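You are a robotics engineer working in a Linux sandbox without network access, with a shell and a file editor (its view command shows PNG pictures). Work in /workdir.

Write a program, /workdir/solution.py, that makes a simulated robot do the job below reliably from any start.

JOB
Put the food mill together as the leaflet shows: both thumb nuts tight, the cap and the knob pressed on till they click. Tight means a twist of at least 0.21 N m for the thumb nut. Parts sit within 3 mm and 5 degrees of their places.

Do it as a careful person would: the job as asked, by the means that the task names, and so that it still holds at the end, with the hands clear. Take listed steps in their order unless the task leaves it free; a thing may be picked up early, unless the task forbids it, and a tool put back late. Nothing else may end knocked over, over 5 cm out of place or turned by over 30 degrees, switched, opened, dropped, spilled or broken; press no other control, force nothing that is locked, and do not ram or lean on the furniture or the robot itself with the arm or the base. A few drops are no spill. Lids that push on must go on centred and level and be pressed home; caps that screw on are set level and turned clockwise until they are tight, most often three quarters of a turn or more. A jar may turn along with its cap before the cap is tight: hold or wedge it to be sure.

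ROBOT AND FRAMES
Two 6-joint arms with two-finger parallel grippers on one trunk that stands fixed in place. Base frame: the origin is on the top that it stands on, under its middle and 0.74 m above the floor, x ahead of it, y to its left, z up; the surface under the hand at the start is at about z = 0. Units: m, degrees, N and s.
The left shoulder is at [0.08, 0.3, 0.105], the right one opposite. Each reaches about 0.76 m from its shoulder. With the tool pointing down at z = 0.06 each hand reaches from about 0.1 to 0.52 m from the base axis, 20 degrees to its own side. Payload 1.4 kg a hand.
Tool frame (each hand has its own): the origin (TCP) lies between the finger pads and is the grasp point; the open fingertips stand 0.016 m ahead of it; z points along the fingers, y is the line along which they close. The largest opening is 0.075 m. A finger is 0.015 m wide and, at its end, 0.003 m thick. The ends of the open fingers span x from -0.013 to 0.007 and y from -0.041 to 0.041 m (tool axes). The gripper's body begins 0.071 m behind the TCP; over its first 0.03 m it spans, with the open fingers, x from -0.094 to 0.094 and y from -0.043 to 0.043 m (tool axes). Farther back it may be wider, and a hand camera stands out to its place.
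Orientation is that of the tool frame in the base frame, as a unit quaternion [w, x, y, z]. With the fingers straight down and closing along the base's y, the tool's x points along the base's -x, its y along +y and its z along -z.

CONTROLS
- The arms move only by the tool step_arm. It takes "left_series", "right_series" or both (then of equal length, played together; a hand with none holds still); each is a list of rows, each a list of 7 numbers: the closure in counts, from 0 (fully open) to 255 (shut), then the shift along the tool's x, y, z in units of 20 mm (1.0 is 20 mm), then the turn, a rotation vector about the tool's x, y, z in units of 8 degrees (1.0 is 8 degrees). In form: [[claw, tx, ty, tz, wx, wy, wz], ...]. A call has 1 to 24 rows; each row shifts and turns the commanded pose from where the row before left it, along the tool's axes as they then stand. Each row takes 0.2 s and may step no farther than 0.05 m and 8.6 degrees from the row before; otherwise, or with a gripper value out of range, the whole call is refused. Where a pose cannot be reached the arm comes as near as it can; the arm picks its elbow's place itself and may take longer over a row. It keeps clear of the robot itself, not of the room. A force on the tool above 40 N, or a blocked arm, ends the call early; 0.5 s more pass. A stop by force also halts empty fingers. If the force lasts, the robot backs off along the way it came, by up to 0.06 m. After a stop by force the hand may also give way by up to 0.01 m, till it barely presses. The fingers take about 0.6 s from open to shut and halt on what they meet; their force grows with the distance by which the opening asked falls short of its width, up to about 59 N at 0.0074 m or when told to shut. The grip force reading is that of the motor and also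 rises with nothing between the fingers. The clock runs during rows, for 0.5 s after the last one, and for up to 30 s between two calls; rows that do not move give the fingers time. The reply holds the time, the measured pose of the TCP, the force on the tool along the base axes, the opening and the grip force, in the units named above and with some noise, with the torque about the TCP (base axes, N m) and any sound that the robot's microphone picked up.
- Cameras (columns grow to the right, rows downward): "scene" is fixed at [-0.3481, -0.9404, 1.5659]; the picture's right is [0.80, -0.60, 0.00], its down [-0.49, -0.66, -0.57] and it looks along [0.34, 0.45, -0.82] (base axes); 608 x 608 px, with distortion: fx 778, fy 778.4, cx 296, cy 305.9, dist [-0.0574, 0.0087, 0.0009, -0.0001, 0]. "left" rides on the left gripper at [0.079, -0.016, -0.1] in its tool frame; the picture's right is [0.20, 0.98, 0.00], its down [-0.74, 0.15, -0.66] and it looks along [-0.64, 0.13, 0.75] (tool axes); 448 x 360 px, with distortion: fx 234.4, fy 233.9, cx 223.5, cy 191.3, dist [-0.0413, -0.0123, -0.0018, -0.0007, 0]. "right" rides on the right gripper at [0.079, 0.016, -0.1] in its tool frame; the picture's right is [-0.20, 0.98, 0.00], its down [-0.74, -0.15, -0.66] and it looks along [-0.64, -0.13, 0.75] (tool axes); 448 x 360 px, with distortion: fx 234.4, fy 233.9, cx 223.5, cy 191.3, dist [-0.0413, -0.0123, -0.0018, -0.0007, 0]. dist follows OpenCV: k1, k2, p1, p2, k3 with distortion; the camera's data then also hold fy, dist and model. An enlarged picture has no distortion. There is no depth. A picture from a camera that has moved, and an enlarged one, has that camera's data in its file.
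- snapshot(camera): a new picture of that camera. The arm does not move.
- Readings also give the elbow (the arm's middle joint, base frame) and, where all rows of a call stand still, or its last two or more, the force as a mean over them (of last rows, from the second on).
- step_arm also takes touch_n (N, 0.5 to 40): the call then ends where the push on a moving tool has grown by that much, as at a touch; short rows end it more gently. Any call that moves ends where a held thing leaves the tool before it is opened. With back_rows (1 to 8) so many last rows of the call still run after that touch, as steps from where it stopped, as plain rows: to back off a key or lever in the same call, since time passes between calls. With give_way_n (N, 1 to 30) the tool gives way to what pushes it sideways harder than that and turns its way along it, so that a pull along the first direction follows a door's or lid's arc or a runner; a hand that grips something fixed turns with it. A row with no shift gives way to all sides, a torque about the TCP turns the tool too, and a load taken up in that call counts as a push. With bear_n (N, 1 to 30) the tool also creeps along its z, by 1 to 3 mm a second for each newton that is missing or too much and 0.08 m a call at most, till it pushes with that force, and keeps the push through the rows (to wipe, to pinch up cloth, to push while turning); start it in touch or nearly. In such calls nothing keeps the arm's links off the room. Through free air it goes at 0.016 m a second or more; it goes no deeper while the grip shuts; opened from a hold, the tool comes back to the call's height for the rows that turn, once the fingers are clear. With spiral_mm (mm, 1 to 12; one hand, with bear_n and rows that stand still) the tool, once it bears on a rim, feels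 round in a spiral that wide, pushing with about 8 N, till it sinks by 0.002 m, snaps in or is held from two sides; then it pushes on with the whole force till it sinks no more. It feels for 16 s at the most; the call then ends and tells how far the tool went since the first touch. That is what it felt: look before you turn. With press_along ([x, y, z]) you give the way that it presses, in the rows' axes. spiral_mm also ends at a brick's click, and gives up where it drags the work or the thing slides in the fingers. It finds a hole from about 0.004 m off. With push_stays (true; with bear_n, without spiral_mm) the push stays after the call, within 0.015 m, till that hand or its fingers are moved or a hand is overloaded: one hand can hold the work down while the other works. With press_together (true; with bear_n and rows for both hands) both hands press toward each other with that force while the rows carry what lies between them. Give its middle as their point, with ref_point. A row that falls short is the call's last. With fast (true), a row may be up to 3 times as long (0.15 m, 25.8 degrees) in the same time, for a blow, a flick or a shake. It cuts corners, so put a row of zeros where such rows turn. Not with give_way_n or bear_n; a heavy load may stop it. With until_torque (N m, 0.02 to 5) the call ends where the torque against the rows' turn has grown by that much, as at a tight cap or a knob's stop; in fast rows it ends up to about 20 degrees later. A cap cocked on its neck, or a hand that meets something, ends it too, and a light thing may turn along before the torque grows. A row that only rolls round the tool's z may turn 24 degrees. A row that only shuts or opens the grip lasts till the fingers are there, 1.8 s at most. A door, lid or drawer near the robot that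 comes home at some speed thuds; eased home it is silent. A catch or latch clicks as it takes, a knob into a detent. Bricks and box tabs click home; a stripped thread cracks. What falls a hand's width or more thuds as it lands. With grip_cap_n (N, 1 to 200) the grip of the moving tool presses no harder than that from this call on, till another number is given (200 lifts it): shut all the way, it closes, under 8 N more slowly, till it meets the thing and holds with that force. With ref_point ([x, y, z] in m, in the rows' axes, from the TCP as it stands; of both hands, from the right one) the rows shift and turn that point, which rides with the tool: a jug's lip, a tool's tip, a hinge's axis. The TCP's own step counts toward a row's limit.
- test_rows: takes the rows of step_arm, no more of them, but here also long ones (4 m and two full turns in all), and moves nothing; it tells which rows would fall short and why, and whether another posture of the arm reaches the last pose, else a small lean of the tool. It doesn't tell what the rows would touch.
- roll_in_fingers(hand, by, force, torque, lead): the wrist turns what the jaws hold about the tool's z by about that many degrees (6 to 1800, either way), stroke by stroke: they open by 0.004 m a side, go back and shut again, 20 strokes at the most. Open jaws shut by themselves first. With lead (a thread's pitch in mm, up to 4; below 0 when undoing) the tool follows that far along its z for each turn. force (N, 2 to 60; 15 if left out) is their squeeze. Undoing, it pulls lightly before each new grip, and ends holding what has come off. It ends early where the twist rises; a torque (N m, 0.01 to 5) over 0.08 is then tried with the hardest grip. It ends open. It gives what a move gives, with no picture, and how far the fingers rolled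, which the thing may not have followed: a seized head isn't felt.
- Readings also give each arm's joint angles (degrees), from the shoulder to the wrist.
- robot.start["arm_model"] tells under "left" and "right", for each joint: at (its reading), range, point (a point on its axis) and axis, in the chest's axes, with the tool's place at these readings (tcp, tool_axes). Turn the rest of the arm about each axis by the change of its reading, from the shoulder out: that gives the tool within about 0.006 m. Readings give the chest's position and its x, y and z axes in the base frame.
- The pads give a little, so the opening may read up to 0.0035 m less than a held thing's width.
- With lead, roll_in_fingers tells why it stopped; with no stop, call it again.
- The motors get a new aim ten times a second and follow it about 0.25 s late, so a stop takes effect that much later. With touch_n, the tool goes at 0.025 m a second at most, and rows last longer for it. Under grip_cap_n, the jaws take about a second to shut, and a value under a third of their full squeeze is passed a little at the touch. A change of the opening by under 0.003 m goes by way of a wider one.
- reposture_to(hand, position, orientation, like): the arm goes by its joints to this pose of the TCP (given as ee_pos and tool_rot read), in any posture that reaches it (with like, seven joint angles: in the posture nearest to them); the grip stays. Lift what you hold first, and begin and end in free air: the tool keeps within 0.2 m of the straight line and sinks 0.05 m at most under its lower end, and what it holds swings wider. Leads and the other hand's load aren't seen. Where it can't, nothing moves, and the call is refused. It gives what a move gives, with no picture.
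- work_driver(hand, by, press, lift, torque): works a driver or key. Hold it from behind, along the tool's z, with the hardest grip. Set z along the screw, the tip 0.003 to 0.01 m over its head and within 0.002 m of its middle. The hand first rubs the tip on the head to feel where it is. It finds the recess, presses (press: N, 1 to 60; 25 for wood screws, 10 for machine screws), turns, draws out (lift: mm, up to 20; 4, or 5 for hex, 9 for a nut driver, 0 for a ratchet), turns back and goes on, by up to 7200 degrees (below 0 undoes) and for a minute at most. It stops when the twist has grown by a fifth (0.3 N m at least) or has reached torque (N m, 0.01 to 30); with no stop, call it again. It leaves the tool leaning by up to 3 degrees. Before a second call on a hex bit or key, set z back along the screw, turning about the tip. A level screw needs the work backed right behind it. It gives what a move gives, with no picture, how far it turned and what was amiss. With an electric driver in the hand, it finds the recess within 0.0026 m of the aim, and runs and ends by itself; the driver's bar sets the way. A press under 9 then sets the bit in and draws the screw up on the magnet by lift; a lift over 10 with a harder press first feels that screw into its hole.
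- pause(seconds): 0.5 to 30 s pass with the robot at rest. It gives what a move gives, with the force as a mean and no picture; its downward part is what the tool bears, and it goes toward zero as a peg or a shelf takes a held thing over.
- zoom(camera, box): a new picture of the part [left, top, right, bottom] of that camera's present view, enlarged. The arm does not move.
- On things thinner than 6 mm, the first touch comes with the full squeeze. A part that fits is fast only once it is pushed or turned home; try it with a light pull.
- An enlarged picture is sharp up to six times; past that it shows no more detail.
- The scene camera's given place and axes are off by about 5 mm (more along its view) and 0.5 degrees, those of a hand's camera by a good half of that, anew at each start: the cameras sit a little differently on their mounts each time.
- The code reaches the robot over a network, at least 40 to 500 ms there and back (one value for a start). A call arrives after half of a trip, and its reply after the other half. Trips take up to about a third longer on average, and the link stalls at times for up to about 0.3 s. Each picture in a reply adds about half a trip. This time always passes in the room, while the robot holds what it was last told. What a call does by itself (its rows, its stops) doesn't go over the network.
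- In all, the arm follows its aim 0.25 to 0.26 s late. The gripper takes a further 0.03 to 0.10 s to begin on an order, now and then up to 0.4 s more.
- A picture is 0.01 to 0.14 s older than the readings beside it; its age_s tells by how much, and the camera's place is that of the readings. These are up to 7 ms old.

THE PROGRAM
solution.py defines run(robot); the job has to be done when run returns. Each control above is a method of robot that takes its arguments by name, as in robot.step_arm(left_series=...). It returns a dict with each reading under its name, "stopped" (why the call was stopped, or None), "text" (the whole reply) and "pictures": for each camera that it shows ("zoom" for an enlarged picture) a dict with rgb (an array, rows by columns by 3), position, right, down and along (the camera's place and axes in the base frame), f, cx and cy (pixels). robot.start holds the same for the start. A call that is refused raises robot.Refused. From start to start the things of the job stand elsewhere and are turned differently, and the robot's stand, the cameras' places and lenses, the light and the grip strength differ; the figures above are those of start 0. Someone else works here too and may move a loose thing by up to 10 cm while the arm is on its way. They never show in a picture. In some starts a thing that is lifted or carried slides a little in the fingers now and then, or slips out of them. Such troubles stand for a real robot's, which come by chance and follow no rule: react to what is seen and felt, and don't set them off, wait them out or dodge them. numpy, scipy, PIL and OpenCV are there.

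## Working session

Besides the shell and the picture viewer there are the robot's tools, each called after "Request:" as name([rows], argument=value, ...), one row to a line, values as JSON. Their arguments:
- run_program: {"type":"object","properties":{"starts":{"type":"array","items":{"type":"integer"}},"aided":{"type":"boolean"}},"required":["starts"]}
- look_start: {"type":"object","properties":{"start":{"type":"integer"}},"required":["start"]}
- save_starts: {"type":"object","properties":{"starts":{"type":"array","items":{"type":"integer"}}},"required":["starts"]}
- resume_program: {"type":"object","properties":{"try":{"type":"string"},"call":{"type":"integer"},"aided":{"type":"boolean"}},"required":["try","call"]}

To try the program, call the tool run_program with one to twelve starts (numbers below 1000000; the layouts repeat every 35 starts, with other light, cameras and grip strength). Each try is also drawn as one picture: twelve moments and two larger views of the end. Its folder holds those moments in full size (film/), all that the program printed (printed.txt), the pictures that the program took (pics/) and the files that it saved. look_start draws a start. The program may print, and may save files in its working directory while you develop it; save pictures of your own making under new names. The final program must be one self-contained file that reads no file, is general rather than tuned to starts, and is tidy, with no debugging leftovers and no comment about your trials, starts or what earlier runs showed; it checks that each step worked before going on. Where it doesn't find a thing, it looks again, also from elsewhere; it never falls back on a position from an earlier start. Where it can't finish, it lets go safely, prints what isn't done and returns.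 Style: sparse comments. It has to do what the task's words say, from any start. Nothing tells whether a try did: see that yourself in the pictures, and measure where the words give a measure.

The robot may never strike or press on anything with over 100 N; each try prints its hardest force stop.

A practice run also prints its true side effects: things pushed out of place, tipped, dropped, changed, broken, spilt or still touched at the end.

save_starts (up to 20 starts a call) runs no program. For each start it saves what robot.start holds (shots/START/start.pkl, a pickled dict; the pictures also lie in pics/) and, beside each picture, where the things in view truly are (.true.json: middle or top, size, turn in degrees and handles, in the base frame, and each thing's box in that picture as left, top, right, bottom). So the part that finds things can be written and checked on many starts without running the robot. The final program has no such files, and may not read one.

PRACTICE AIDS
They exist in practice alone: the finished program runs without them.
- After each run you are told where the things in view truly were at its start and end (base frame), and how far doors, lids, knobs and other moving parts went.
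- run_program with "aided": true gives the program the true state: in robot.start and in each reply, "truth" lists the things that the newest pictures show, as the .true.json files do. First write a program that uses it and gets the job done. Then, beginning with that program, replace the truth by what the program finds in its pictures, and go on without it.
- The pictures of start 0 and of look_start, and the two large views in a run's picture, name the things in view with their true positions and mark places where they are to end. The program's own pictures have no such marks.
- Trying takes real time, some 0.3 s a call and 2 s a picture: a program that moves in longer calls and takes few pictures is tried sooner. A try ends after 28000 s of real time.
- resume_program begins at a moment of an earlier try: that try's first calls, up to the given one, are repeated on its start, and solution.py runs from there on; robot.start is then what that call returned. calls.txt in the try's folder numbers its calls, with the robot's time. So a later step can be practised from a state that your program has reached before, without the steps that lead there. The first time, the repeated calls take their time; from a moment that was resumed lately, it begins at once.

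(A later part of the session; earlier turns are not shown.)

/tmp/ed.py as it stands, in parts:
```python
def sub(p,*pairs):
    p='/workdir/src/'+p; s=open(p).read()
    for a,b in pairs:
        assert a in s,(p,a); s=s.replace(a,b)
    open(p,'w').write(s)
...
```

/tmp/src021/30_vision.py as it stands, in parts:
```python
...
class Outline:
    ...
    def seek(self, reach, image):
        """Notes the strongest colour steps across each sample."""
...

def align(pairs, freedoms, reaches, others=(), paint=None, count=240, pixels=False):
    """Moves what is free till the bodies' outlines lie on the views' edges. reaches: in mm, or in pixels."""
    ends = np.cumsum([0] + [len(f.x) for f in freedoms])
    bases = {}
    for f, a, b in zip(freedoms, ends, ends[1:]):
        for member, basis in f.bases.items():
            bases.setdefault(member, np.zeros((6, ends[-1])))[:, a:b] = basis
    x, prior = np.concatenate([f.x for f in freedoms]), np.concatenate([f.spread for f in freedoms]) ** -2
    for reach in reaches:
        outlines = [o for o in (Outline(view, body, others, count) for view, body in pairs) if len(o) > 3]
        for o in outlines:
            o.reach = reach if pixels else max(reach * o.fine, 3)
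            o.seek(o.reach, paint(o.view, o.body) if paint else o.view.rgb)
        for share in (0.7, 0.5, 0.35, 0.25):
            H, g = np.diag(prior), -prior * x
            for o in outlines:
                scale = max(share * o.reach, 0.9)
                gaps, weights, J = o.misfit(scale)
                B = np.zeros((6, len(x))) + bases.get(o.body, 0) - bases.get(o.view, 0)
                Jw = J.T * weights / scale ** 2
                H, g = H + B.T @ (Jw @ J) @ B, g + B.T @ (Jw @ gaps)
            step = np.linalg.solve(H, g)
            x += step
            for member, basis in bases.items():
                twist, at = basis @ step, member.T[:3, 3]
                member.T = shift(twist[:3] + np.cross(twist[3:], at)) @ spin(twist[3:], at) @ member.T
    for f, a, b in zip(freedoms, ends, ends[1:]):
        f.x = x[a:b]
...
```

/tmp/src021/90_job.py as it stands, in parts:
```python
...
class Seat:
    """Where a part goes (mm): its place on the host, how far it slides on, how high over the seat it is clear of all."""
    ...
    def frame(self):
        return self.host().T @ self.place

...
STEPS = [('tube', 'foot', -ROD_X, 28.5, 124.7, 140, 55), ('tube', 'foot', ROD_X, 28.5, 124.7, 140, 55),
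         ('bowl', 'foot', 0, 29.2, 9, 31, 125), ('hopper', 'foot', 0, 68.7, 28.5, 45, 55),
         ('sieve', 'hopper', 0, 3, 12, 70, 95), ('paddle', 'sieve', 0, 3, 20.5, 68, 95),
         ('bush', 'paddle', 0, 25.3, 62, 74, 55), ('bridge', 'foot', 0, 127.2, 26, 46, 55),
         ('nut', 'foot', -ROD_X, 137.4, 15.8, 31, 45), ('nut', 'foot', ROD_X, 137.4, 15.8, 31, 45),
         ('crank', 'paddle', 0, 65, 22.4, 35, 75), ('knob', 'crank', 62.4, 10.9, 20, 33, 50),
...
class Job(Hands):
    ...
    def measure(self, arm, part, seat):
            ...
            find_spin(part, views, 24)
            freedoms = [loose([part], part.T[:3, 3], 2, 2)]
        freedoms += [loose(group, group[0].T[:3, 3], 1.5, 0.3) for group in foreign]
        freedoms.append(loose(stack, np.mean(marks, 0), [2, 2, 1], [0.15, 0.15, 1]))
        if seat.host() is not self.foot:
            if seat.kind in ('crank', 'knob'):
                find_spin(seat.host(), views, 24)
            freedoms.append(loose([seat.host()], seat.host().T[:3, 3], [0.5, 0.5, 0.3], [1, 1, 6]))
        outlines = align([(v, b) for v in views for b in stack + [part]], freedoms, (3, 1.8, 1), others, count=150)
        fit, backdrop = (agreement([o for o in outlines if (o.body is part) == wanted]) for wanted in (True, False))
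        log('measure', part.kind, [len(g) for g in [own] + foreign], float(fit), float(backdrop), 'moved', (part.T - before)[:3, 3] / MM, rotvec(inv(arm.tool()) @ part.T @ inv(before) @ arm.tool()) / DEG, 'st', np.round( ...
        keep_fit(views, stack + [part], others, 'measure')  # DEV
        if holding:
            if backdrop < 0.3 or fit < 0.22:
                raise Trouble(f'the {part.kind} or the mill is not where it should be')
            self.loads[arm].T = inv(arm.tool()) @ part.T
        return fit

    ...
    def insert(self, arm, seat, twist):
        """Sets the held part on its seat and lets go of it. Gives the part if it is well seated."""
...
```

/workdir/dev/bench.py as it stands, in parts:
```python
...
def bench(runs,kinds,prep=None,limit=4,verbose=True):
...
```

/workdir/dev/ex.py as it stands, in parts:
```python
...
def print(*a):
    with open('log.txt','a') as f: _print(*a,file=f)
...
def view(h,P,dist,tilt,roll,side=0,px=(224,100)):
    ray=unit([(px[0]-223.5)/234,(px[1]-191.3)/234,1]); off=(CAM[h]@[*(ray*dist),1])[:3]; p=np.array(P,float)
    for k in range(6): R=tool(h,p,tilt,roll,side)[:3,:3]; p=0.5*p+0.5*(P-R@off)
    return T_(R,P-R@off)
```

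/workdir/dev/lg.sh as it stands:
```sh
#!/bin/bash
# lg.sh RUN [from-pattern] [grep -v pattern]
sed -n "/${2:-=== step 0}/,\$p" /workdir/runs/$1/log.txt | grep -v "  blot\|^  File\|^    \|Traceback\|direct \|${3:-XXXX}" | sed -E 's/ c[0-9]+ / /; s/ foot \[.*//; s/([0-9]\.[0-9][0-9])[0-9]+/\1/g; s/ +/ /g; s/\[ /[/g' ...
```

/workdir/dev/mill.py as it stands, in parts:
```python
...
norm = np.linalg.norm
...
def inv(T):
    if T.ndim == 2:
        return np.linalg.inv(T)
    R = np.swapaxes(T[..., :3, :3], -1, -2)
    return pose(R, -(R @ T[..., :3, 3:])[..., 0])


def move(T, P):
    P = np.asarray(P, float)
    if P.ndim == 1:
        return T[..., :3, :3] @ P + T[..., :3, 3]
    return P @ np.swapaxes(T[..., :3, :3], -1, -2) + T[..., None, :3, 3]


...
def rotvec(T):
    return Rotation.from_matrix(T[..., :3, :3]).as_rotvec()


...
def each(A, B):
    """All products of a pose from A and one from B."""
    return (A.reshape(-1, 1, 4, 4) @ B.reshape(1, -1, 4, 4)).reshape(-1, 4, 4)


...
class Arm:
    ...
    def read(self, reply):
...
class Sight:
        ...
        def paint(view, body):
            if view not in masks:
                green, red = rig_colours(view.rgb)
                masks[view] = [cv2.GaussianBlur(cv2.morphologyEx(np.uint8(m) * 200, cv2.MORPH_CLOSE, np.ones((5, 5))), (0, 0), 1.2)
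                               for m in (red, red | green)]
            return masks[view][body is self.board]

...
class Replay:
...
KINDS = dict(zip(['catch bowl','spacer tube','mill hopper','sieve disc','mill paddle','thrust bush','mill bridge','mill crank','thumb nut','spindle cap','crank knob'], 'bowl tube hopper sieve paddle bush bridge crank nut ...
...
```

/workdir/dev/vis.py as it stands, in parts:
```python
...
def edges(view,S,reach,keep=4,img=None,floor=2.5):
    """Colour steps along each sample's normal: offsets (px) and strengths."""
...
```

```bash
cd /workdir; cat /tmp/ed.py; cat > /tmp/e1.py <<'E'
exec(open('/tmp/ed.py').read())
sub('30_vision.py',
('''count=240, pixels=False):
    """Moves what is free till the bodies' outlines lie on the views' edges. reaches: in mm, or in pixels."""''',
'''count=240, pixels=False, focus=None):
    """Moves what is free till the bodies' outlines lie on the views' edges.

    reaches: in mm, or in pixels. focus: points near which the edges count most.
    """'''),
('''            o.seek(o.reach, paint(o.view, o.body) if paint else o.view.rgb)
''','''            o.seek(o.reach, paint(o.view, o.body) if paint else o.view.rgb)
            o.stress = 1 if focus is None else 1 / (1 + (cKDTree(focus).query(move(o.body.T, o.points))[0] / FOCUS[0]) ** FOCUS[1])
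'''),
('Jw = J.T * weights / scale ** 2','Jw = J.T * weights * o.stress / scale ** 2'),
('def align(','FOCUS = [0.04, 2]\n\n\ndef align('))
sub('90_job.py',("(3, 1.8, 1), others, count=150)\n        fit, backdrop","(3, 1.8, 1), others, count=150, focus=marks)\n        fit, backdrop"))
E
python /tmp/e1.py; python build.py lib; cat > /tmp/b1.py <<'E'
import sys; sys.path.insert(0,'/workdir/dev')
from bench import *
def snap(S,arm,part,seat):
    for b,st in zip(S.mounted,STEPS):
        if st[1]=='foot' and b.kind not in ('nut','bowl'):
            se=Seat(S,*st); P=each(se.frame(),se.turns)
            b.T=P[norm(rotvec(inv(b.T)@P),axis=1).argmin()]
runs=['021_start%d'%s for s in (22,24,25,46,48,52,53,70)]
for f in eval(sys.argv[1]):
    FOCUS[:]=f; print(f,flush=True)
    bench(runs,['nut'],snap,limit=3,verbose=False)
E
(timeout 560 python /tmp/b1.py "[(9,2),(0.04,2),(0.025,2)]" > /tmp/o1 &  timeout 560 python /tmp/b1.py "[(0.04,4),(0.025,4),(0.015,2)]" > /tmp/o2; wait); cat /tmp/o1 /tmp/o2
```

```text
def sub(p,*pairs):
    p='/workdir/src/'+p; s=open(p).read()
    for a,b in pairs:
        assert a in s,(p,a); s=s.replace(a,b)
    open(p,'w').write(s)
def cut(p,a,b,new):
    p='/workdir/src/'+p; s=open(p).read(); i=s.index(a); j=s.index(b,i) if b else len(s); open(p,'w').write(s[:i]+new+s[j:])
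2633 lines
(9, 2)
n 39 mean [-0.08 -0.18  0.81] rms [0.62 0.67 0.92] >1.5: 1 >2.5: 0
(0.04, 2)
n 39 mean [-0.02 -0.11  0.78] rms [0.62 0.65 0.94] >1.5: 0 >2.5: 0
(0.025, 2)
n 39 mean [-0.03 -0.09  0.75] rms [0.63 0.64 0.9 ] >1.5: 0 >2.5: 0
(0.04, 4)
n 39 mean [-0.   -0.08  0.77] rms [0.68 0.63 0.94] >1.5: 1 >2.5: 0
(0.025, 4)
n 39 mean [-0.04 -0.08  0.69] rms [0.68 0.6  0.84] >1.5: 1 >2.5: 0
(0.015, 2)
n 39 mean [-0.06 -0.09  0.75] rms [0.65 0.61 0.89] >1.5: 0 >2.5: 0
```

```bash
cd /workdir; for s in 53 22; do W=150 dev/lg.sh 021_start$s "=== step 10" "  held" | head -14; done; python - <<'E'
import sys; sys.path.insert(0,'/workdir/dev')
from mill import *
for run in ('021_start53','021_start22'):
    R=Replay(run)
    for k,(n,a,d) in enumerate(R.calls):
        if isinstance(d,str) and n=='step_arm':
            print(run,k+1,d[:100]); print(np.round([v for x,v in a.items() if 'series' in x][0],2))
            h=[x for x in a if 'series' in x][0][:-7]; p=R.calls[k-1][2]; print(p[h+'_joint angles'],p[h+'_ee_pos'])
E
```

```text
1703.6 #900 === step 10 crank
1714.3 #907 inspect crank 0.79 [0.39 -0.43 0.04] [-1.29 -1.34 1.25] 0.68
1714.3 #907 plan crank 3.64 right True pitch 15.00 False None
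1720.8 #910 pregrasp crank 0.77 [1.28 1.61 0.01] [-2.87]
1726.6 #914 at grasp [0.09 0.23 0.56] [0.9 -0.4 0.9]
1727.9 #915 gripped 23.20 [-0.09 0.22 -0.03]
1731.6 #918 in hand crank 0.96 moved [2.14 0.14 -1.45] [0.00 -0.34 -0.27] [-0.52]
1731.6 #919 stack [np.float64(0.88)] [-0.08 -0.04 ] -0.23
1743.2 #924 measure crank [1, 1, 1] 0.88 0.85 moved [-1.27 -1.23 0.13] [-0.68 0.97 0.18] st [-1.5 0. -0.2]
1747.7 #928 measure crank [1, 1, 1] 0.87 0.82 moved [0.52 0.11 0.07] [0.27 -0.03 -0.02] st [0.1 -0.5 -0.2]
1755.2 #931 line up 1.08 [0.77] settled 0.69
1757.9 #932 slid 14.40 11.73 1.24 [1.8 2.6 1.5]
1760.0 #933 slid 3.20 11.11 1.11 [1.7 1.4 5.9]
1760.0 #934 REFUSED step_arm row 2 steps farther than a row can; nothing moved
1875.7 #1022 === step 10 crank
1885.4 #1029 inspect crank 0.79 [0.39 -0.64 0.04] [0.50 -0.81 0.64] 2.31
1885.4 #1029 plan crank 6.60 right True pitch 15.00 False None
1890.5 #1032 pregrasp crank 0.77 [0.62 0.20 0.01] [1.65]
1897.2 #1037 at grasp [-0.63 1.05 -2.39] [0.3 -0.5 -0.8]
1898.5 #1038 gripped 23.20 [-0.94 0.75 -2.49]
1902.2 #1041 in hand crank 0.94 moved [-0.41 0.19 2.23] [0.48 0.80 -0.04 ] [0.45]
1902.2 #1042 stack [np.float64(0.91)] [-0.07 0.04] -0.04
1915.9 #1048 measure crank [1, 1, 1] 0.66 0.74 moved [0.80 0.39 0.41] [0.10 0.08 -0.49 ] st [0.2 0.1 -0.7]
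1920.2 #1052 measure crank [1, 1, 1] 0.62 0.68 moved [0.04 0.58 -0.70] [0.00 -0.31 -0.11] st [0.4 -0.7 -0.9]
1925.8 #1055 line up 0.83 [2.28] settled 0.48
1928.4 #1056 slid 14.40 13.08 0.75 [1.6 0.2 1.6]
1930.5 #1057 slid 5.08 3.84 0.47 [2.2 0.4 0.8]
1932.3 #1058 slid -4.00 2.72 0.37 [1.6 -0.6 8.9]
021_start53 934 row 2 steps farther than a row can; nothing moved
[[255.     0.06  -0.13   0.22  -0.06   0.1    0.08]
 [255.     0.16   0.66  -0.25  -0.45   0.07  -1.45]
 [255.    -0.01   0.19  -0.12  -0.24  -0.05  -0.98]
 [255.     0.07  -0.28  -0.04  -0.05  -0.01  -0.22]
 [255.    -0.14  -0.56   0.01   0.3   -0.04   0.55]
 [255.    -0.02  -0.26   0.01   0.31  -0.     1.11]
 [255.     0.15  -0.07   0.01   0.38   0.03   1.42]
 [255.     0.18  -0.05  -0.11   0.37  -0.02   1.31]
 [255.     0.1   -0.09  -0.03   0.23  -0.     0.82]
 [255.    -0.12  -0.06   0.04   0.03  -0.     0.1 ]
 [255.    -0.17   0.31   0.07  -0.31   0.05  -0.81]
 [255.    -0.03   0.25   0.02  -0.36   0.05  -1.23]
 [255.     0.03   0.27  -0.05  -0.39  -0.02  -1.43]
 [255.     0.34   0.35  -0.06  -0.36   0.02  -1.21]
 [255.     0.17   0.15  -0.05  -0.18  -0.    -0.66]
 [255.     0.11  -0.14  -0.04   0.09  -0.01   0.24]
 [255.    -0.29  -0.53   0.07   0.35  -0.04   0.83]
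 [255.    -0.17  -0.19   0.05   0.37  -0.     1.31]
 [255.    -0.06  -0.18   0.02   0.4   -0.     1.42]
 [255.     0.18  -0.2   -0.03   0.31   0.02   1.11]
 [255.     0.17  -0.23  -0.08   0.14  -0.01   0.48]
 [255.     0.03   0.    -0.01  -0.18   0.01  -0.39]
 [255.     0.07   0.37  -0.02  -0.31   0.08  -1.04]
 [255.     0.05   0.4   -0.03  -0.39   0.01  -1.37]]
[52.1, 8.0, 0.0, 85.2, 71.4, 83.5, -22.2] [0.2605, -0.0383, 0.1694]
021_start22 1059 row 2 steps farther than a row can; nothing moved
[[255.     0.07  -0.04   0.15  -0.12   0.04   0.05]
 [255.     0.01   0.64  -0.21  -0.4   -0.1   -1.4 ]
 [255.     0.02   0.15  -0.03  -0.25  -0.    -0.97]
 [255.    -0.15  -0.23   0.03  -0.13   0.01  -0.35]
 [255.    -0.11  -0.48  -0.07   0.3    0.     0.53]
 [255.     0.03  -0.21  -0.01   0.31   0.05   1.11]
 [255.     0.31  -0.12  -0.06   0.42   0.05   1.49]
 [255.     0.26  -0.12  -0.03   0.35   0.     1.32]
 [255.     0.13  -0.18  -0.01   0.21   0.01   0.83]
 [255.    -0.13   0.01   0.04   0.01   0.01   0.05]
 [255.    -0.13   0.46   0.02  -0.33  -0.02  -0.76]
 [255.    -0.08   0.36   0.03  -0.33  -0.    -1.22]
 [255.     0.01   0.26  -0.    -0.39  -0.    -1.43]
 [255.     0.19   0.03  -0.07  -0.32  -0.01  -1.15]
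 [255.     0.12  -0.13  -0.1   -0.16   0.01  -0.66]
 [255.     0.03  -0.14  -0.01   0.09   0.     0.18]
 [255.    -0.18  -0.07   0.05   0.29  -0.     0.73]
 [255.     0.09   0.05   0.05   0.34   0.1    1.32]
 [255.     0.15  -0.16  -0.04   0.41  -0.     1.49]
 [255.     0.02  -0.33   0.03   0.27   0.02   1.12]
 [255.    -0.16  -0.36  -0.08   0.17  -0.03   0.47]
 [255.    -0.16   0.16   0.05  -0.21  -0.02  -0.43]
 [255.     0.     0.3   -0.03  -0.29  -0.01  -0.99]
 [255.     0.2    0.53   0.06  -0.41   0.01  -1.37]]
[17.4, -15.6, 0.0, 110.2, 80.2, 75.2, -72.6] [0.2572, -0.2364, 0.1533]
```

```bash
cd /workdir; W=170 dev/lg.sh 021_start46 "=== step 10" "  held\|slid\|measure\|line up\|pressed" | head -50; W=400 dev/lg.sh 021_start46 "parts " | head -1;  W=170 dev/lg.sh 021_start46 "parts " | sed -n 2,8p
```

```text
1712.4 #817 === step 10 crank
1723.8 #823 inspect crank 0.78 [0.39 -0.64 0.04] [-0.51 -0.20 -0.27] 1.59
1723.8 #823 plan crank 6.19 right True pitch 15.00 False None
1732.5 #826 pregrasp crank 0.76 [0.09 1.27 0.01] [0.49]
1737.9 #829 at grasp [0.16 0.01 0.11] [-1.2 -0.1 0.7]
1739.3 #830 gripped 23.20 [-0.03 0.31 -0.68]
1743.4 #833 in hand crank 0.92 moved [0.76 -0.24 1.00] [0.62 0.14 -0.47 ] [0.12]
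1743.4 #834 stack [np.float64(0.87)] [-0.01 -0.16] -0.01
1747.5 #835 TROUBLE the right hand lost what it held
1759.4 #844 inspect crank 0.02 [0.43 -0.46 0.03] [16.46 -2.30 7.52] 0.20
1779.0 #853 searched crank look_around 6 []
1790.7 #859 inspect crank 0.79 [0.38 -0.55 0.03] [0.01 -0.43 -0.27 ] 1.82
1790.7 #859 REFOUND crank [0.38 -0.55 0.03] crank [387. -554. 32.] yaw 3.0 tilt 0 z [0.01, 0.04]
1790.7 #859 plan crank 9.86 right True pitch 5.00 False None
1796.2 #862 pregrasp crank 0.74 [0.40 1.69 0.01] [-0.69]
1801.8 #865 at grasp [-0.09 0.39 0.80] [0.4 -1. 0.1]
1803.3 #866 gripped 23.00 [0.50 -0.51 0.68]
1807.4 #869 TROUBLE the crank has slipped out of the fingers
1818.7 #877 inspect crank 0.80 [0.38 -0.55 0.03] [-0.40 1.15 -0.59 ] 0.97
1818.7 #877 REFOUND crank [0.38 -0.55 0.03] crank [386. -553. 32.] yaw -1.0 tilt 0 z [0.01, 0.04]
1818.7 #877 plan crank 14.53 right True pitch 5.00 False [0.38 -0.55 0.03]
1825.8 #880 pregrasp crank 0.75 [-0.71 -0.30 -0.00] [0.09]
1831.5 #883 at grasp [-0.07 -0.35 0.27 ] [-1.3 1.2 1.8]
1833.0 #884 gripped 23.10 [0.12 -0.45 0.37 ]
1837.0 #887 in hand crank 0.94 moved [0.27 -0.07 -0.00] [0.07 0.17 0.09] [-0.07]
1837.0 #888 stack [np.float64(0.87)] [-0.00 -0.03] -0.00
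1882.6 #916 seated? crank 0.84 0.76 [0.12] 2.08
1882.6 #916 TRUE crank [255. -232. 154.] yaw 91.0 tilt 2 z [0.13, 0.17]
1882.6 #916 === step 11 knob
1905.0 #924 inspect knob 0.84 [0.32 -0.70 0.02] [-0.00 -0.56 1.59 ] 0.48
1905.0 #924 ground [3.83 3.83]
1905.0 #924 plan knob 3.34 right True pitch 22.50 False None
1913.0 #927 pregrasp knob 0.73 [3.19 0.34 0.01] [5.66]
1921.0 #932 at grasp [-0.20 1.03 -1.33] [-0.5 -0.2 -0.1]
1922.4 #933 gripped 28.80 [-0.80 1.63 -2.02]
1925.7 #936 in hand knob 0.88 moved [-2.02 4.46 3.31] [0.66 2.29 -0.50] [0.67]
1925.7 #937 stack [np.float64(0.87)] [0.01 -0.08] -0.01
1956.9 #951 HEARD snap
1962.2 #954 TRUE knob [253. -200. 169.] yaw 75.0 tilt 2 z [0.14, 0.19]
1962.2 #954 === step 12 cap
1978.9 #963 inspect cap 0.00 [0.22 -0.06 0.02] [-9.93 -4.01 1.27] 35.03
2037.3 #987 searched cap look_around 10 [('cap', 1)]
2073.1 #1007 scan cap [0.25 -0.20 0.19] 0.26 [0.34 -0.24 0.13 ] 0.29 [0.34 -0.25 0.14] 0.26 [0.33 -0.21 0.12] 0.22 0.28
2073.1 #1007 searched cap look_closely 15 [('cap', 1)]
2178.8 #1047 searched cap look_around 31 [('cap', 1)]
2219.1 #1067 scan cap [0.16 -0.05 0.00] 0.16 [0.16 -0.07 0.01 ] 0.16 [0.16 -0.08 0.00] 0.16 [0.17 -0.02 0.02] 0.14 0.23
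2219.1 #1067 searched cap look_closely 36 [('cap', 1)]
2242.7 #1070 searched cap look_around 36 [('cap', 1)]
2278.9 #1088 scan cap [0.33 -0.19 0.12] 0.16 [0.33 -0.20 0.11] 0.19 [0.25 -0.20 0.19] 0.30 [0.32 -0.19 0.12] 0.20 0.30
2278.9 #1088 searched cap look_closely 41 [('cap', 1)]
 191.7 #86 parts bowl[0.39 -0.50 0.03] bridge[0.41 -0.26 0.02] hopper[0.38 0.02 0.04] sieve[0.19 -0.05 0.02] paddle[0.18 0.07 0.06] tube[0.20 -0.44 0.06] tube[0.27 -0.44 0.06] crank[0.39 -0.64 0.04] knob[0.32 -0.70 0.02] bush[0.14 -0.59 0.01] nut[0.38 -0.73 0.01 ] nut[0.14 -0.50 0.01] cap[0.13 -0.35 0.00]
 191.7 #86 later knob 1.52 1.52
 191.7 #86 later bush 0.86 0.86
 191.7 #86 later nut 3.26 3.26
 191.7 #86 later nut 0.96 0.96
 191.7 #86 later cap inf 14.58
 236.7 #96 inspect cap 0.80 [0.13 -0.35 0.01] [-1.11 3.08 1.23] 1.21
 236.7 #96 plan cap 11.39 right False pitch 14.97 True [0.13 -0.35 0.00]
```

```bash
cd /workdir; cat src/70_survey.py
```

```text
# ---------------------------------------------------------------- finding the parts

SHOWN, GROUND, FOREIGN, DARK, PALE, RED, TAN = 1 << np.arange(7, dtype=np.uint8)


def leaning(tilts, step=15, spins=(0,)):
    """Attitudes with these tilts toward all sides, about a step apart, each at these spins (degrees)."""
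    counts = [max(round(360 * np.sin(tilt * DEG) / step), 1) for tilt in tilts]
    sides = [turn(2, np.arange(n) * 2 * np.pi / n) for n in counts]
    leans = np.vstack([Z @ turn(1, tilt * DEG) @ inv(Z) for Z, tilt in zip(sides, tilts)])
    return each(leans, turn(2, np.multiply(spins, DEG)))


def rolled(rolls, yaws):
    return each(turn(2, np.multiply(yaws, DEG)), turn(0, np.multiply(rolls, DEG)))


# Per kind: its tint and, for each way to lie, the blot that it makes (height, half length, radius in mm) and its attitudes.
LOOKS = {
    'bowl': (PALE, [(38, 0, 60, leaning([0, 8], 8))]),
    'bridge': (RED, [(15, 104, 12, rolled([0, 90], np.arange(-6, 7, 1.5)))]),
    'hopper': (FOREIGN, [(52, 0, 72, leaning([0, 9], 9, range(0, 180, 4)))]),
    'sieve': (PALE, [(4, 0, 44, leaning([0, 7, 14, 21, 153], 7))]),
    'paddle': (DARK, [(10, 0, 34, leaning([0, 8, 16, 24, 32, 62], 9, range(0, 180, 12)))]),
    'tube': (DARK, [(60, 0, 10, leaning([0])), (11, 38, 10, turn(2, degrees(-10, 11, 4)) @ turn(1, np.pi / 2))]),
    'crank': (PALE, [(18, 30, 11, rolled([0, 90, -90], np.r_[-15:16:5, 165:196:5]))]),
    'knob': (TAN, [(20, 0, 12, leaning([0, 79, 180]))]),
    'bush': (PALE, [(26, 0, 11, leaning([0])), (14, 0, 12, leaning([35, 90]))]),
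    'nut': (DARK, [(10, 0, 12, leaning([0, 18, 35, 90, 145, 180], 18))]),
    'cap': (RED, [(9, 0, 10, leaning([0, 35, 90, 180], 20))]),
}
COUNTS = {kind: 2 if kind in ('tube', 'nut') else 1 for kind in LOOKS}


def hues(rgb):
    """Red over green, blue over green and brightness, as logarithms."""
    r, g, b = np.moveaxis(np.log(cv2.blur(rgb, (3, 3)).astype(np.float32) + 6), -1, 0)
    return np.dstack([r - g, b - g, (r + g + b) / 3])


def grow(mask, by):
    size = np.ones((2 * abs(by) + 1,) * 2, np.uint8)
    return (cv2.dilate if by > 0 else cv2.erode)(np.uint8(mask), size) > 0


def facing(view, point):
    """How well a view shows this point: its pixels per mm there, 0 if hidden."""
    P = move(inv(view.T), point)
    u = view.pixel(P)
    if P[2] < 0.03 or not view.shows(u, 6) or not view.flags[int(u[1]), int(u[0])] & SHOWN:
        return 0.0
    return view.f * MM / norm(P)


class Survey(Sight):
    """Knows where the parts lie and how high everything else is."""

    def sample_wood(self, views):
        spots = move(self.board.T, rng.uniform([-0.4, -0.15, 0], [0.4, -0.1, 0], (900, 3)))
        found = {}
        for view in views:
            u = view.project(spots)
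            x, y = u[view.shows(u)].astype(int).T
            found.setdefault(view.arm, []).append(hues(view.rgb)[y, x][view.mask(view.obstacles(()))[y, x] == 0])
        overall = np.median(np.vstack([c for some in found.values() for c in some]), axis=0)
        self.wood = {arm: np.median(np.vstack(some + [[overall] * 50]), axis=0) for arm, some in found.items()}

    def shows_board(self, view, z):
        back = np.linalg.inv(view.on_level(z)).astype(np.float32)
        v, u = np.indices(view.size[::-1], np.float32)
        x, y, w = [a * u + b * v + c for a, b, c in back]
        return (w > 0) & (self.floor.ravel()[cells(np.dstack([x, y]) / np.maximum(w, 0.1)[..., None])] > 0)

    def tint(self, view):
        """Sorts the view's pixels by colour."""
        warm, blue, light = np.moveaxis(hues(view.rgb) - self.wood[view.arm].astype(np.float32), -1, 0)
        board, rim = self.shows_board(view, 0) | self.shows_board(view, BOARD_TOP * MM), int(view.f / 80) + 1
        plain = (blue > -0.14) & (blue < 0.1) & (warm < 0.17) & (light > -1.15)
        green, wood = (warm < -0.33) & grow(board, rim), (blue - warm < 0.15) & ~grow(board, -rim)
        ground = plain & (green | wood | grow(board, rim) & ~grow(board, -rim))
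        _, labels, stats, _ = cv2.connectedComponentsWithStats(np.uint8(grow(ground, -1)), connectivity=4)
        wide = (labels > 0) & (stats[labels, cv2.CC_STAT_AREA] > 1500)
        shown = ~grow(view.mask(view.obstacles(())), 2) & (view.rgb.max(2) > 0)
        red = warm > 0.35
        view.flags = shown * (SHOWN + GROUND * wide + FOREIGN * ~ground + RED * red
                              + DARK * (~ground & ~red & (light < -0.45))
                              + PALE * (~ground & ~red & (light > -0.15) & (blue > 0.03))
                              + TAN * ((blue < -0.13) & (warm > -0.12) & ~red & (light > -0.9)))
        return view

    def carve(self, views):
        """Lowers the clutter wherever bare ground was seen through the air."""
        heights = np.full(GRID, 1.0, np.float32)
        for z in np.array([130, 100, 80, 64, 48, 36, 26, BOARD_TOP, 8, 0]) * MM:
            votes, looks = np.zeros((2, *GRID), np.uint8)
            for flags in (overhead(view, view.flags, z) for view in views if view.arm):
                votes += flags & GROUND > 0
                looks += flags & SHOWN
            heights[(votes > looks // 5) & (z > self.floor - MM)] = z
        self.unseen = np.minimum(self.unseen, heights)
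        self.tidy()

    def tidy(self):
        """Takes what is known out of the clutter. Nothing is taken to rise steeply from open ground."""
        known = self.shadow(self.standing())
        for arm in self.arms:
            known |= norm(places() - arm.base[:2], axis=-1) < 0.075
        clutter = cv2.morphologyEx(self.unseen * ~known, cv2.MORPH_OPEN, np.ones((3, 3)))
        inland = cv2.distanceTransform(np.uint8(clutter > self.floor + MM), cv2.DIST_L2, 5) * CELL
        self.clutter = np.minimum(clutter, 0.065 + 2 * inland).clip(self.floor)
        self.slopes = np.minimum(clutter, 1.3 * inland).clip(self.floor)

    def shadow(self, bodies):
        """The ground that these bodies hide."""
        under = stamp(np.zeros(GRID), bodies) > 0
        return grow(under, 4) | grow(under, 12) & (self.floor > 0)

    def tour(self, arm, spots, most, seen):
        """Pictures that together show the spots from several sides. seen: the cameras that looked before."""
        space = self.space(arm)
        q, cameras = self.pool(arm)
        k = rng.permutation(len(q))[:2500]
        k = k[space.clear(q[k], 0.02, load=self.loads.get(arm), shyness=0.012)][:700]
        q, cameras = q[k], np.concatenate([cameras[k], np.reshape(seen, (-1, 4, 4))])
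        P = move(inv(cameras), spots)
        x, y, rays = P[..., 0] / P[..., 2], P[..., 1] / P[..., 2], unit(cameras[:, None, :3, 3] - spots)
        worth = ((P[..., 2] > 0.1) & (abs(x) < 0.85) & (abs(y + 0.48) < 0.28) & (rays[..., 2] > 0.5)
                 ) * np.clip((0.46 - norm(P, axis=2)) / 0.16, 0, 1)
        want, chosen = np.ones_like(worth), []

        def spend(k):
            want[:] *= 1 - worth[k] * (0.4 + 0.6 * np.clip(1 - angle(rays, rays[k]) / (35 * DEG), 0, 1))

        for k in range(len(q), len(cameras)):
            spend(k)
        for _ in range(most if len(q) else 0):
            gains = (worth * want).sum(1)[:len(q)]
            if gains.max() < 0.022 * len(spots):
                break
            chosen.append(gains.argmax())
            spend(chosen[-1])
        views = []
        while chosen:
            k = min(chosen, key=lambda k: abs((q[k] - arm.q) * [2, 1, 1, 1, 1, 1]).max())
            chosen.remove(k)
            if self.go(arm, q[k], space):
                views.append(self.snap(arm))
        return views

    def shares(self, views, flag, height):
        """Per cell: the share of the views that show this flag at this height over the ground."""
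        share = 0
        for floor in (0, BOARD_TOP * MM):
            hits, looks = np.zeros((2, *GRID), np.uint8)
            for view in views:
                flags = overhead(view, view.unknown, floor + height)
                hits += flags & flag > 0
                looks += flags & SHOWN
            share = share + hits / (looks + np.float32(0.7)) * (abs(self.floor - floor) < MM)
        return share

    def blots(self, views, bare, tint, height, half, radius):
        """Places and bearings at which most views show such a blot amid bare ground."""
        step = 1 + (half + radius > 30)
        share, bare = (cv2.resize(np.float32(m), None, fx=1 / step, fy=1 / step, interpolation=cv2.INTER_AREA)
                       for m in (self.shares(views, tint, height * MM), bare))
        n = int((half + radius + 24) * MM / (step * CELL))
        around = (np.moveaxis(np.indices((2 * n + 1,) * 2), 0, -1) - n) * step * CELL / MM
        best, bearing = np.full((2, *share.shape), -1, np.float32)
        for yaw in degrees(0, 180, 5 if half else 180):
            x, y = np.moveaxis(around @ turn(2, yaw)[:2, :2], -1, 0)
            gap = np.hypot(np.maximum(abs(x) - half, 0), y) - radius
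            inner, outer = (np.float32(m / m.sum()) for m in (gap < 0, (gap > 10) & (gap < 22)))
            score = cv2.filter2D(share, -1, inner - 0.7 * outer) * np.minimum(cv2.filter2D(bare, -1, outer) / 0.4, 1)
            bearing[score > best] = yaw
            best = np.maximum(best, score)
        apart = 2 * int((half + radius) * MM / (step * CELL)) + 1
        peaks = np.argwhere((best == cv2.dilate(best, np.ones((apart, apart)))) & (best > 0.12))
        return [(float(best[i, j]), CORNER + CELL * (step * np.array([i, j]) + (step - 1) / 2), float(bearing[i, j]))
                for i, j in peaks]

    def likeness(self, body, views, others):
        """How well the views bear the body out, by its edges and by its tint."""
        scores = []
        for view in views:
            outline = Outline(view, body, others, 120)
            if len(outline) > 8 and outline.share > 0.3:
                outline.seek(3, view.rgb)
                x, y = np.round((outline.u * 3 + outline.u.mean(0)) / 4).astype(int).T
                share = (view.flags[y, x] & LOOKS[body.kind][0] > 0).mean()
                scores.append(outline.agreement().mean() * min(0.5 + share, 1))
        return np.sum(scores) / (len(scores) + 0.25)

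    def fit(self, body, views, others, reaches, spread, tilt, count=100):
        """Fits the body to copies of the views; reaches in mm."""
        views = [copy.copy(view) for view in views]
        freedoms = [loose([body], body.middle, spread, tilt)] + [loose([v], v.T[:3, 3], 0.6, 0.2) for v in views]
        align([(v, body) for v in views], freedoms, reaches, others, count=count)
        return views

    def witnesses(self, views, kind, point, others, most=5):
        """The views that show such a part here best, from different sides."""
        probe, chosen = Body(SHAPES[kind], shift(point - SHAPES[kind].middle)), []
        for view in sorted(views, key=lambda v: -facing(v, point)):
            if facing(view, point) and len(chosen) < most \
                    and all(angle(view.T[:3, 3] - point, v.T[:3, 3] - point) > 12 * DEG for v in chosen) \
                    and Outline(view, probe, others, 40).share > 0.55:
                chosen.append(view)
        return chosen

    def guesses(self, kind, attitudes, place, views):
        """The likeliest poses for a part that lies near this place, with their votes."""
        mesh = SHAPES[kind]
        grain = (3 if mesh.radius > 0.04 else 2) * MM
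        poses = shift([*place, 0]) @ attitudes @ shift(-mesh.middle)
        poses = rise(-(poses[:, 2, :3] @ mesh.points.T).min(1) - poses[:, 2, 3]) @ poses
        ground = self.floor.ravel()[cells(place + lattice(mesh.radius + 0.01, mesh.radius / 3)[:, :2])]
        heights = np.arange(ground.min(), ground.max() + (0.013 if kind in ('bridge', 'crank') else MM), 4 * MM)
        shifts = lattice(6 * grain, grain, heights)
        score = np.mean([votes(v, mesh, poses, shifts, grain, v.unknown & SHOWN == 0) for v in views], axis=0)
        best, out = score.max(1) - 0.8 * score.mean(), []
        for k in np.argsort(-best)[:40]:
            if len(out) < 4 and all(angle(poses[k, :3, 2], T[:3, 2]) > 12 * DEG for _, T in out):
                out.append((float(best[k]), shift(shifts[score[k].argmax()]) @ poses[k]))
        return [guess for guess in out if guess[0] > 0.7 * out[0][0]]

    def recognise(self, kind, poses, views, others):
        """The best fit that starts from one of these poses, and its likeness."""
        tried = []
        for T in poses:
            body = Body(SHAPES[kind], T, kind)
            near = [b for b in others if norm(b.middle - body.middle) < b.mesh.radius + 0.2]
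            fitted = self.fit(body, views, near, (4, 2.5, 1.2), 3, 3)
            if kind in ('hopper', 'paddle'):
                find_spin(body, fitted, 90)
                fitted = self.fit(body, fitted, near, (2.5, 1.2), 2, 2)
            tried.append((body, self.likeness(body, fitted, near)))
        return max(tried, key=lambda found: found[1])

    def search(self, kind, views, count=1, near=None, but=()):
        """Finds so many parts of a kind that are not known yet."""
        tint, ways = LOOKS[kind]
        others, suspects, found = self.standing(but), [], []
        for view in views:
            view.unknown = view.flags * ~grow(view.mask(view.obstacles(others)), 1)
        bare = grow(self.shares(views, GROUND, 0) > 0.2, 1)
        blots = [(*blot, way) for way in ways for blot in self.blots(views, bare, tint, *way[:3])]
        blots = [b for b in blots if (near is None or norm(b[1] - near[:2]) < 0.16)
                 and (abs((b[1] - self.board.middle[:2]) @ self.board.T[:2, :2]) < [0.62, 0.33]).all()]
        blots.sort(key=lambda blot: -blot[0])
        for strength, place, yaw, (height, *_, attitudes) in blots[:4 if SHAPES[kind].radius > 0.04 else 20]:
            if sum(s[0] > 0.42 for s in suspects) >= count + 1 or strength < 0.25 * blots[0][0]:
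                break
            among = self.witnesses(views, kind, np.r_[place, self.floor.ravel()[cells(place)] + height * MM], others)
            if among:
                guesses = self.guesses(kind, turn(2, yaw) @ attitudes, place, among)
                mesh = SHAPES[kind]
                around = move(guesses[0][1], mesh.middle) + (mesh.radius + 4 * MM) * turn(2, degrees(0, 360, 15))[:, :3, 0]
                score = (guesses[0][0] + 0.2 * strength) * min(0.3 + bare.ravel()[cells(around)].mean(), 1)
                suspects.append((score, strength, [T for _, T in guesses], among))
        for score, strength, poses, among in sorted(suspects, key=lambda s: -s[0])[:count + 2]:
            body, likeness = self.recognise(kind, poses, among, others)
            log('  blot', kind, strength, body.middle, float(score), float(likeness), len(among), len(suspects))  # DEV
            if likeness > 0.42:
                found.append((likeness + 2 * score, body))
        bodies = []
        for _, body in sorted(found, key=lambda f: -f[0]):
            if len(bodies) < count and all(norm(body.middle - b.middle) > 0.018 for b in bodies + others):
                bodies.append(body)
        return bodies

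    def tumble(self, mesh, centre, reach, count):
        """Random poses in which a part might come to rest around this place."""
        relief = stamp(self.floor, self.standing()).ravel()
        dots = np.float32(mesh.dots(max(mesh.radius / 5, 6 * MM)) - mesh.heart)

        def landed(T):
            P = move(np.float32(T), dots)
            return rise((relief[cells(P)] - P[..., 2]).max(1)) @ T

        places = turn(2, rng.uniform(0, 2 * np.pi, count))[:, :3, 0] * reach * np.sqrt(rng.random((count, 1)))
        T = landed(pose(Rotation.from_quat(rng.normal(size=(count, 4))).as_matrix(), centre + places))
        for step in np.geomspace(0.5, MM / mesh.radius, 26):
            jolts = pose(Rotation.from_rotvec(rng.normal(0, step, (count, 3))).as_matrix(), rng.normal(0, MM, (count, 3)))
            tried = landed(T @ jolts)
            lower = tried[:, 2, 3] < T[:, 2, 3]
            T[lower] = tried[lower]
        return T @ shift(-mesh.heart)

    def scan(self, kind, views, centre, reach):
        """Finds a fallen part by its edges alone, however it lies and on whatever. Gives a list of one or none."""
        mesh, others, views = SHAPES[kind], self.standing(), [copy.copy(view) for view in views]
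        grain = (3 if mesh.radius > 0.04 else 2) * MM
        lower, upper = (edge(stamp(self.floor, others), np.ones((5, 5))).ravel() for edge in (cv2.erode, cv2.dilate))
        for view in views:
            view.maps, view.known = {}, view.mask(view.obstacles(()))
            for outline in (Outline(view, body, others, 900) for body in others):
                for x, y in np.round(outline.u).astype(int).tolist():
                    cv2.circle(view.known, (x, y), round(1.2 * outline.fine + 1), 1, -1)

        def credit(poses):
            """Less than 1 for poses that sink into what stands there or float over it."""
            P = move(poses, mesh.dots(max(mesh.radius / 6, 5 * MM)))
            sunk, afloat = (lower[cells(P)] - P[..., 2]).max(1), (P[..., 2] - upper[cells(P)]).min(1)
            return 1 - 50 * np.clip(np.maximum(sunk - 3 * MM, afloat - 10 * MM), 0, 8 * MM)

        def likeliest(poses, shifts, count):
            score = sum(votes(view, mesh, poses, shifts, grain) for view in views)
            poses = shift(shifts[score.argmax(1)]) @ poses
            ranked, best = poses[np.argsort(-score.max(1) * credit(poses))], []
            while len(ranked) and len(best) < count:
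                best.append(ranked[0])
                ranked = ranked[norm(move(ranked, mesh.middle) - move(ranked[0], mesh.middle), axis=1) > 3 * grain]
            return np.array(best)

        wide, close = lattice(3 * grain, grain, [-grain, 0, grain]), lattice(grain, grain, [-grain, 0, grain])
        poses = np.vstack([likeliest(self.tumble(mesh, centre, reach, 1500), wide, 20) for _ in range(18)])
        for jolt, count in ((3, 80), (10, 50), (8, 30), (6, 20), (8, 14), (4, 14), (2.5, 10), (1.5, 8)):
            turns = rng.normal(0, min(jolt * MM / mesh.radius, 0.3), (6000 // len(poses), 3))
            turns[0] = 0
            jolts = pose(Rotation.from_rotvec(turns).as_matrix(), rng.permuted(turns, axis=1) * mesh.radius / 3)
            poses = likeliest(each(poses @ shift(mesh.heart), jolts) @ shift(-mesh.heart), close, count)
        found = [self.recognise(kind, [T], views, others) for T in poses]
        log('  scan', kind, *[f'{b.middle} {s:.2f}' for b, s in found[:4]], max(s for _, s in found))  # DEV
        body, likeness = max(found, key=lambda f: f[1] * credit(f[0].T[None])[0])
        return [body] * int(likeness > 0.4)

    def missing(self):
        held = self.parts + list(self.loads.values())
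        return [(kind, n) for kind in COUNTS for n in [COUNTS[kind] - sum(b.kind == kind for b in held)] if n]

    def spots(self):
        return move(self.board.T, np.mgrid[-0.55:0.56:0.025, -0.17:0.26:0.025, 0.01:0.02].reshape(3, -1).T)

    def take_stock(self, views, near=None):
        self.carve([self.tint(view) for view in views])
        for kind, count in self.missing():
            self.parts += self.search(kind, views, count, near)
        self.tidy()

    def get_bearings(self):
        """Calibrates the arms and finds the parts."""
        self.rise_from_start()
        views = []
        for bearings in ((-80, -50, -20, 10, 40, 68), (-65, -35, -5, 25, 55, 85)):
            for arm in self.arms:
                self.park(self.other(arm))
                own = self.sweep(arm, bearings)
                self.calibrate_lens(arm, own)
                views += own
                self.park(arm)
            views.append(self.snap(None))
            if self.find_foot(views):
                break
        else:
            raise Trouble('the foot of the mill is not to be seen')
        self.calibrate(views, [(40, 28), (20, 14), (7, 4)])
        self.sample_wood(views)
        self.carve([self.tint(view) for view in views])
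        for arm in self.arms:
            views += self.tour(arm, self.spots(), 11, [view.T for view in views if view.arm])
            self.park(arm)
        if self.calibrate(views, [(16, 10), (7, 5), (4, 3)]) < 0.4:
            raise Trouble('the arms could not be calibrated')
        self.unseen = np.maximum(self.unseen, np.float32(0.16))
        self.take_stock(views)
        self.ceiling = 0.0
```

```bash
cd /workdir; W=170 dev/lg.sh 021_start46 "later cap" "  held" | sed '/=== step 0/q' | head -20; cat > /tmp/tr.py <<'E'
import sys; sys.path.insert(0,'/workdir/dev')
from mill import *
R=Replay(sys.argv[1]); kind=sys.argv[2]; last=set()
seen=[]
for k,(n,a,d) in enumerate(R.calls):
    if isinstance(d,str): continue
    for t in d.get('truth') or []:
        if KINDS.get(t['name'],t['name'])==kind:
            c=np.array(t['centre'])*1000
            if all(norm(c-x)>float(sys.argv[3]) for x in seen[-2:]): seen.append(c); print(k+1,n[:4],c,'tilt',t.get('tilt'),end=' | ')
print()
E
python /tmp/tr.py 021_start46 cap 8
```

```text
 191.7 #86 later cap inf 14.58
 236.7 #96 inspect cap 0.80 [0.13 -0.35 0.01] [-1.11 3.08 1.23] 1.21
 236.7 #96 plan cap 11.39 right False pitch 14.97 True [0.13 -0.35 0.00]
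 251.2 #102 pregrasp cap 0.80 [-3.59 -0.60 0.01] [4.10]
 258.2 #106 at grasp [0.07 0.36 0.78 ] [1.9 -1.6 4.2]
 259.6 #107 gripped 20.80 [0.77 -0.14 0.97]
 275.5 #113 HEARD thud
 276.5 #114 stopped: stopped in row 1 (right hand): the held thing left the tool; the commanded pose is now the measured one
 276.5 #114 TROUBLE the right hand lost what it held
 280.2 #116 === step 0 tube
1 step [ 132. -351.    9.] tilt 0 | 108 step [ 133. -351.   20.] tilt 6 | 109 step [ 139. -353.   44.] tilt 6 | 111 step [ 154. -349.  100.] tilt 12 | 112 step [ 283. -184.  202.] tilt 25 | 113 step [21. 15. 10.] tilt 4 | 
```

```bash
cd /workdir; W=170 dev/lg.sh 021_start50 "later " "  held" | sed '/=== step 0/q' | head -24; W=150 dev/lg.sh 021_start50 "=== step 6" "  held\|slid\|measure\|line up\|stack" | head -40
```

```text
 176.0 #90 later knob 7.36 7.36
 176.0 #90 later bush 3.04 3.04
 176.0 #90 later nut inf inf
 217.3 #100 inspect nut 0.81 [0.14 -0.28 0.01] [-1.12 1.83 -0.46] 1.02
 217.3 #100 plan nut 12.98 right False pitch 14.97 True [0.14 -0.28 0.00]
 229.3 #106 pregrasp nut 0.39 [-0.10 -2.02 0.01] [3.31]
 235.8 #112 at grasp [1.32 1.00 3.35] [-0.9 0.6 4. ]
 237.0 #113 gripped 29.70 [1.41 0.53 3.07]
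 244.9 #120 fell short [3.43 3.60 -1.35 0.19 1.49 2.85]
 244.9 #120 TROUBLE there is no free way to put the nut down
 258.1 #130 later nut 2.04 2.04
 258.1 #130 later cap 2.67 2.67
 258.1 #130 === step 0 tube
 690.5 #417 === step 6 bush
 710.1 #426 inspect bush 0.75 [0.12 -0.6 0.01] [-3.81 0.18 2.76] 91.31
 710.1 #426 plan bush 5.70 right True pitch 52.50 False None
 718.2 #430 pregrasp bush 0.69 [5.08 4.71 0.00] [-0.17]
 724.5 #434 at grasp [-0.94 -1.46 4.10] [-5.9 3.7 8.3]
 726.9 #435 TROUBLE the fingers are blocked at the bush
 733.5 #441 inspect bush 0.65 [0.12 -0.60 0.01] [-1.91 -6.29 1.02 ] 88.97
 733.5 #441 plan bush 10.73 right True pitch 52.50 False None
 739.9 #444 pregrasp bush 0.75 [0.61 5.56 -0.00] [2.74]
 747.2 #449 at grasp [-1.99 -0.24 4.18] [-10. 1.4 10.1]
 749.6 #450 TROUBLE the fingers are blocked at the bush
 757.2 #456 inspect bush 0.70 [0.12 -0.59 0.01] [-0.82 -0.96 3.34] 88.57
 757.2 #456 ground [3.25 3.25]
 757.2 #456 plan bush 11.37 right False pitch 37.50 False None
 769.2 #460 pregrasp bush 0.20 [5.69 0.42 0.21] [1.62]
 769.2 #460 TROUBLE the bush is no longer where it was
 775.6 #466 inspect bush 0.55 [0.13 -0.59 0.01] [3.29 1.22 3.89 ] 86.71
 775.6 #466 ground [3.48 3.48]
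 775.6 #466 plan bush 9.67 right True pitch 60.00 False [0.13 -0.59 0.01]
 782.3 #469 pregrasp bush 0.75 [-5.83 3.52 0.00] [3.82]
 788.6 #473 at grasp [-0.59 0.25 2.77] [-2.1 2.1 4.2]
 789.8 #474 gripped 22.90 [-0.00 -3.14 2.68 ]
 792.7 #477 in hand bush 0.85 moved [-0.87 0.25 3.6 ] [0.08 3.64 -0.19] [1.30]
 836.6 #506 rubbed 39.96 34.84 0.63 [0. -0.1 -0.5]
 845.2 #511 TROUBLE a pose is out of reach
 869.2 #524 inspect bush 0.87 [0.25 -0.26 0.11] [-1.56 -0.28 0.76] 0.63
 869.2 #524 plan bush 2.50 right True pitch 15.00 False [0.25 -0.26 0.11]
 876.0 #527 pregrasp bush 0.73 [-3.44 2.23 -0.01] [-1.54]
 882.6 #533 at grasp [-0.20 -0.38 -1.98] [-0.5 -0.3 0.2]
 883.7 #534 gripped 22.10 [-0.10 -0.48 -1.98]
 886.7 #536 in hand bush 0.90 moved [1.94 1.34 -1.93] [-0.73 1.65 0.29] [-0.81]
 918.5 #559 seated? bush 0.93 0.65 [-0.64] 0.93
 918.5 #559 TRUE bush [254. -261. 113.] yaw -95.0 tilt 180 z [0.09, 0.12]
 918.5 #559 === step 7 bridge
 930.7 #566 inspect bridge 0.80 [0.41 -0.26 0.02] [-0.46 -2.65 0.25] 0.75
 930.7 #566 plan bridge 2.95 right True pitch 0.00 False None
 940.0 #570 pregrasp bridge 0.79 [-1.11 -1.37 -0.00] [-2.11]
 943.7 #572 at grasp [0.74 -0.25 0.51] [-0.8 -0.2 1.5]
 944.9 #573 gripped 27.50 [0.34 0.22 -0.75]
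 948.4 #576 in hand bridge 0.98 moved [-0.60 1.41 -2.46] [1.44 -0.70 -0.42] [-0.15]
```

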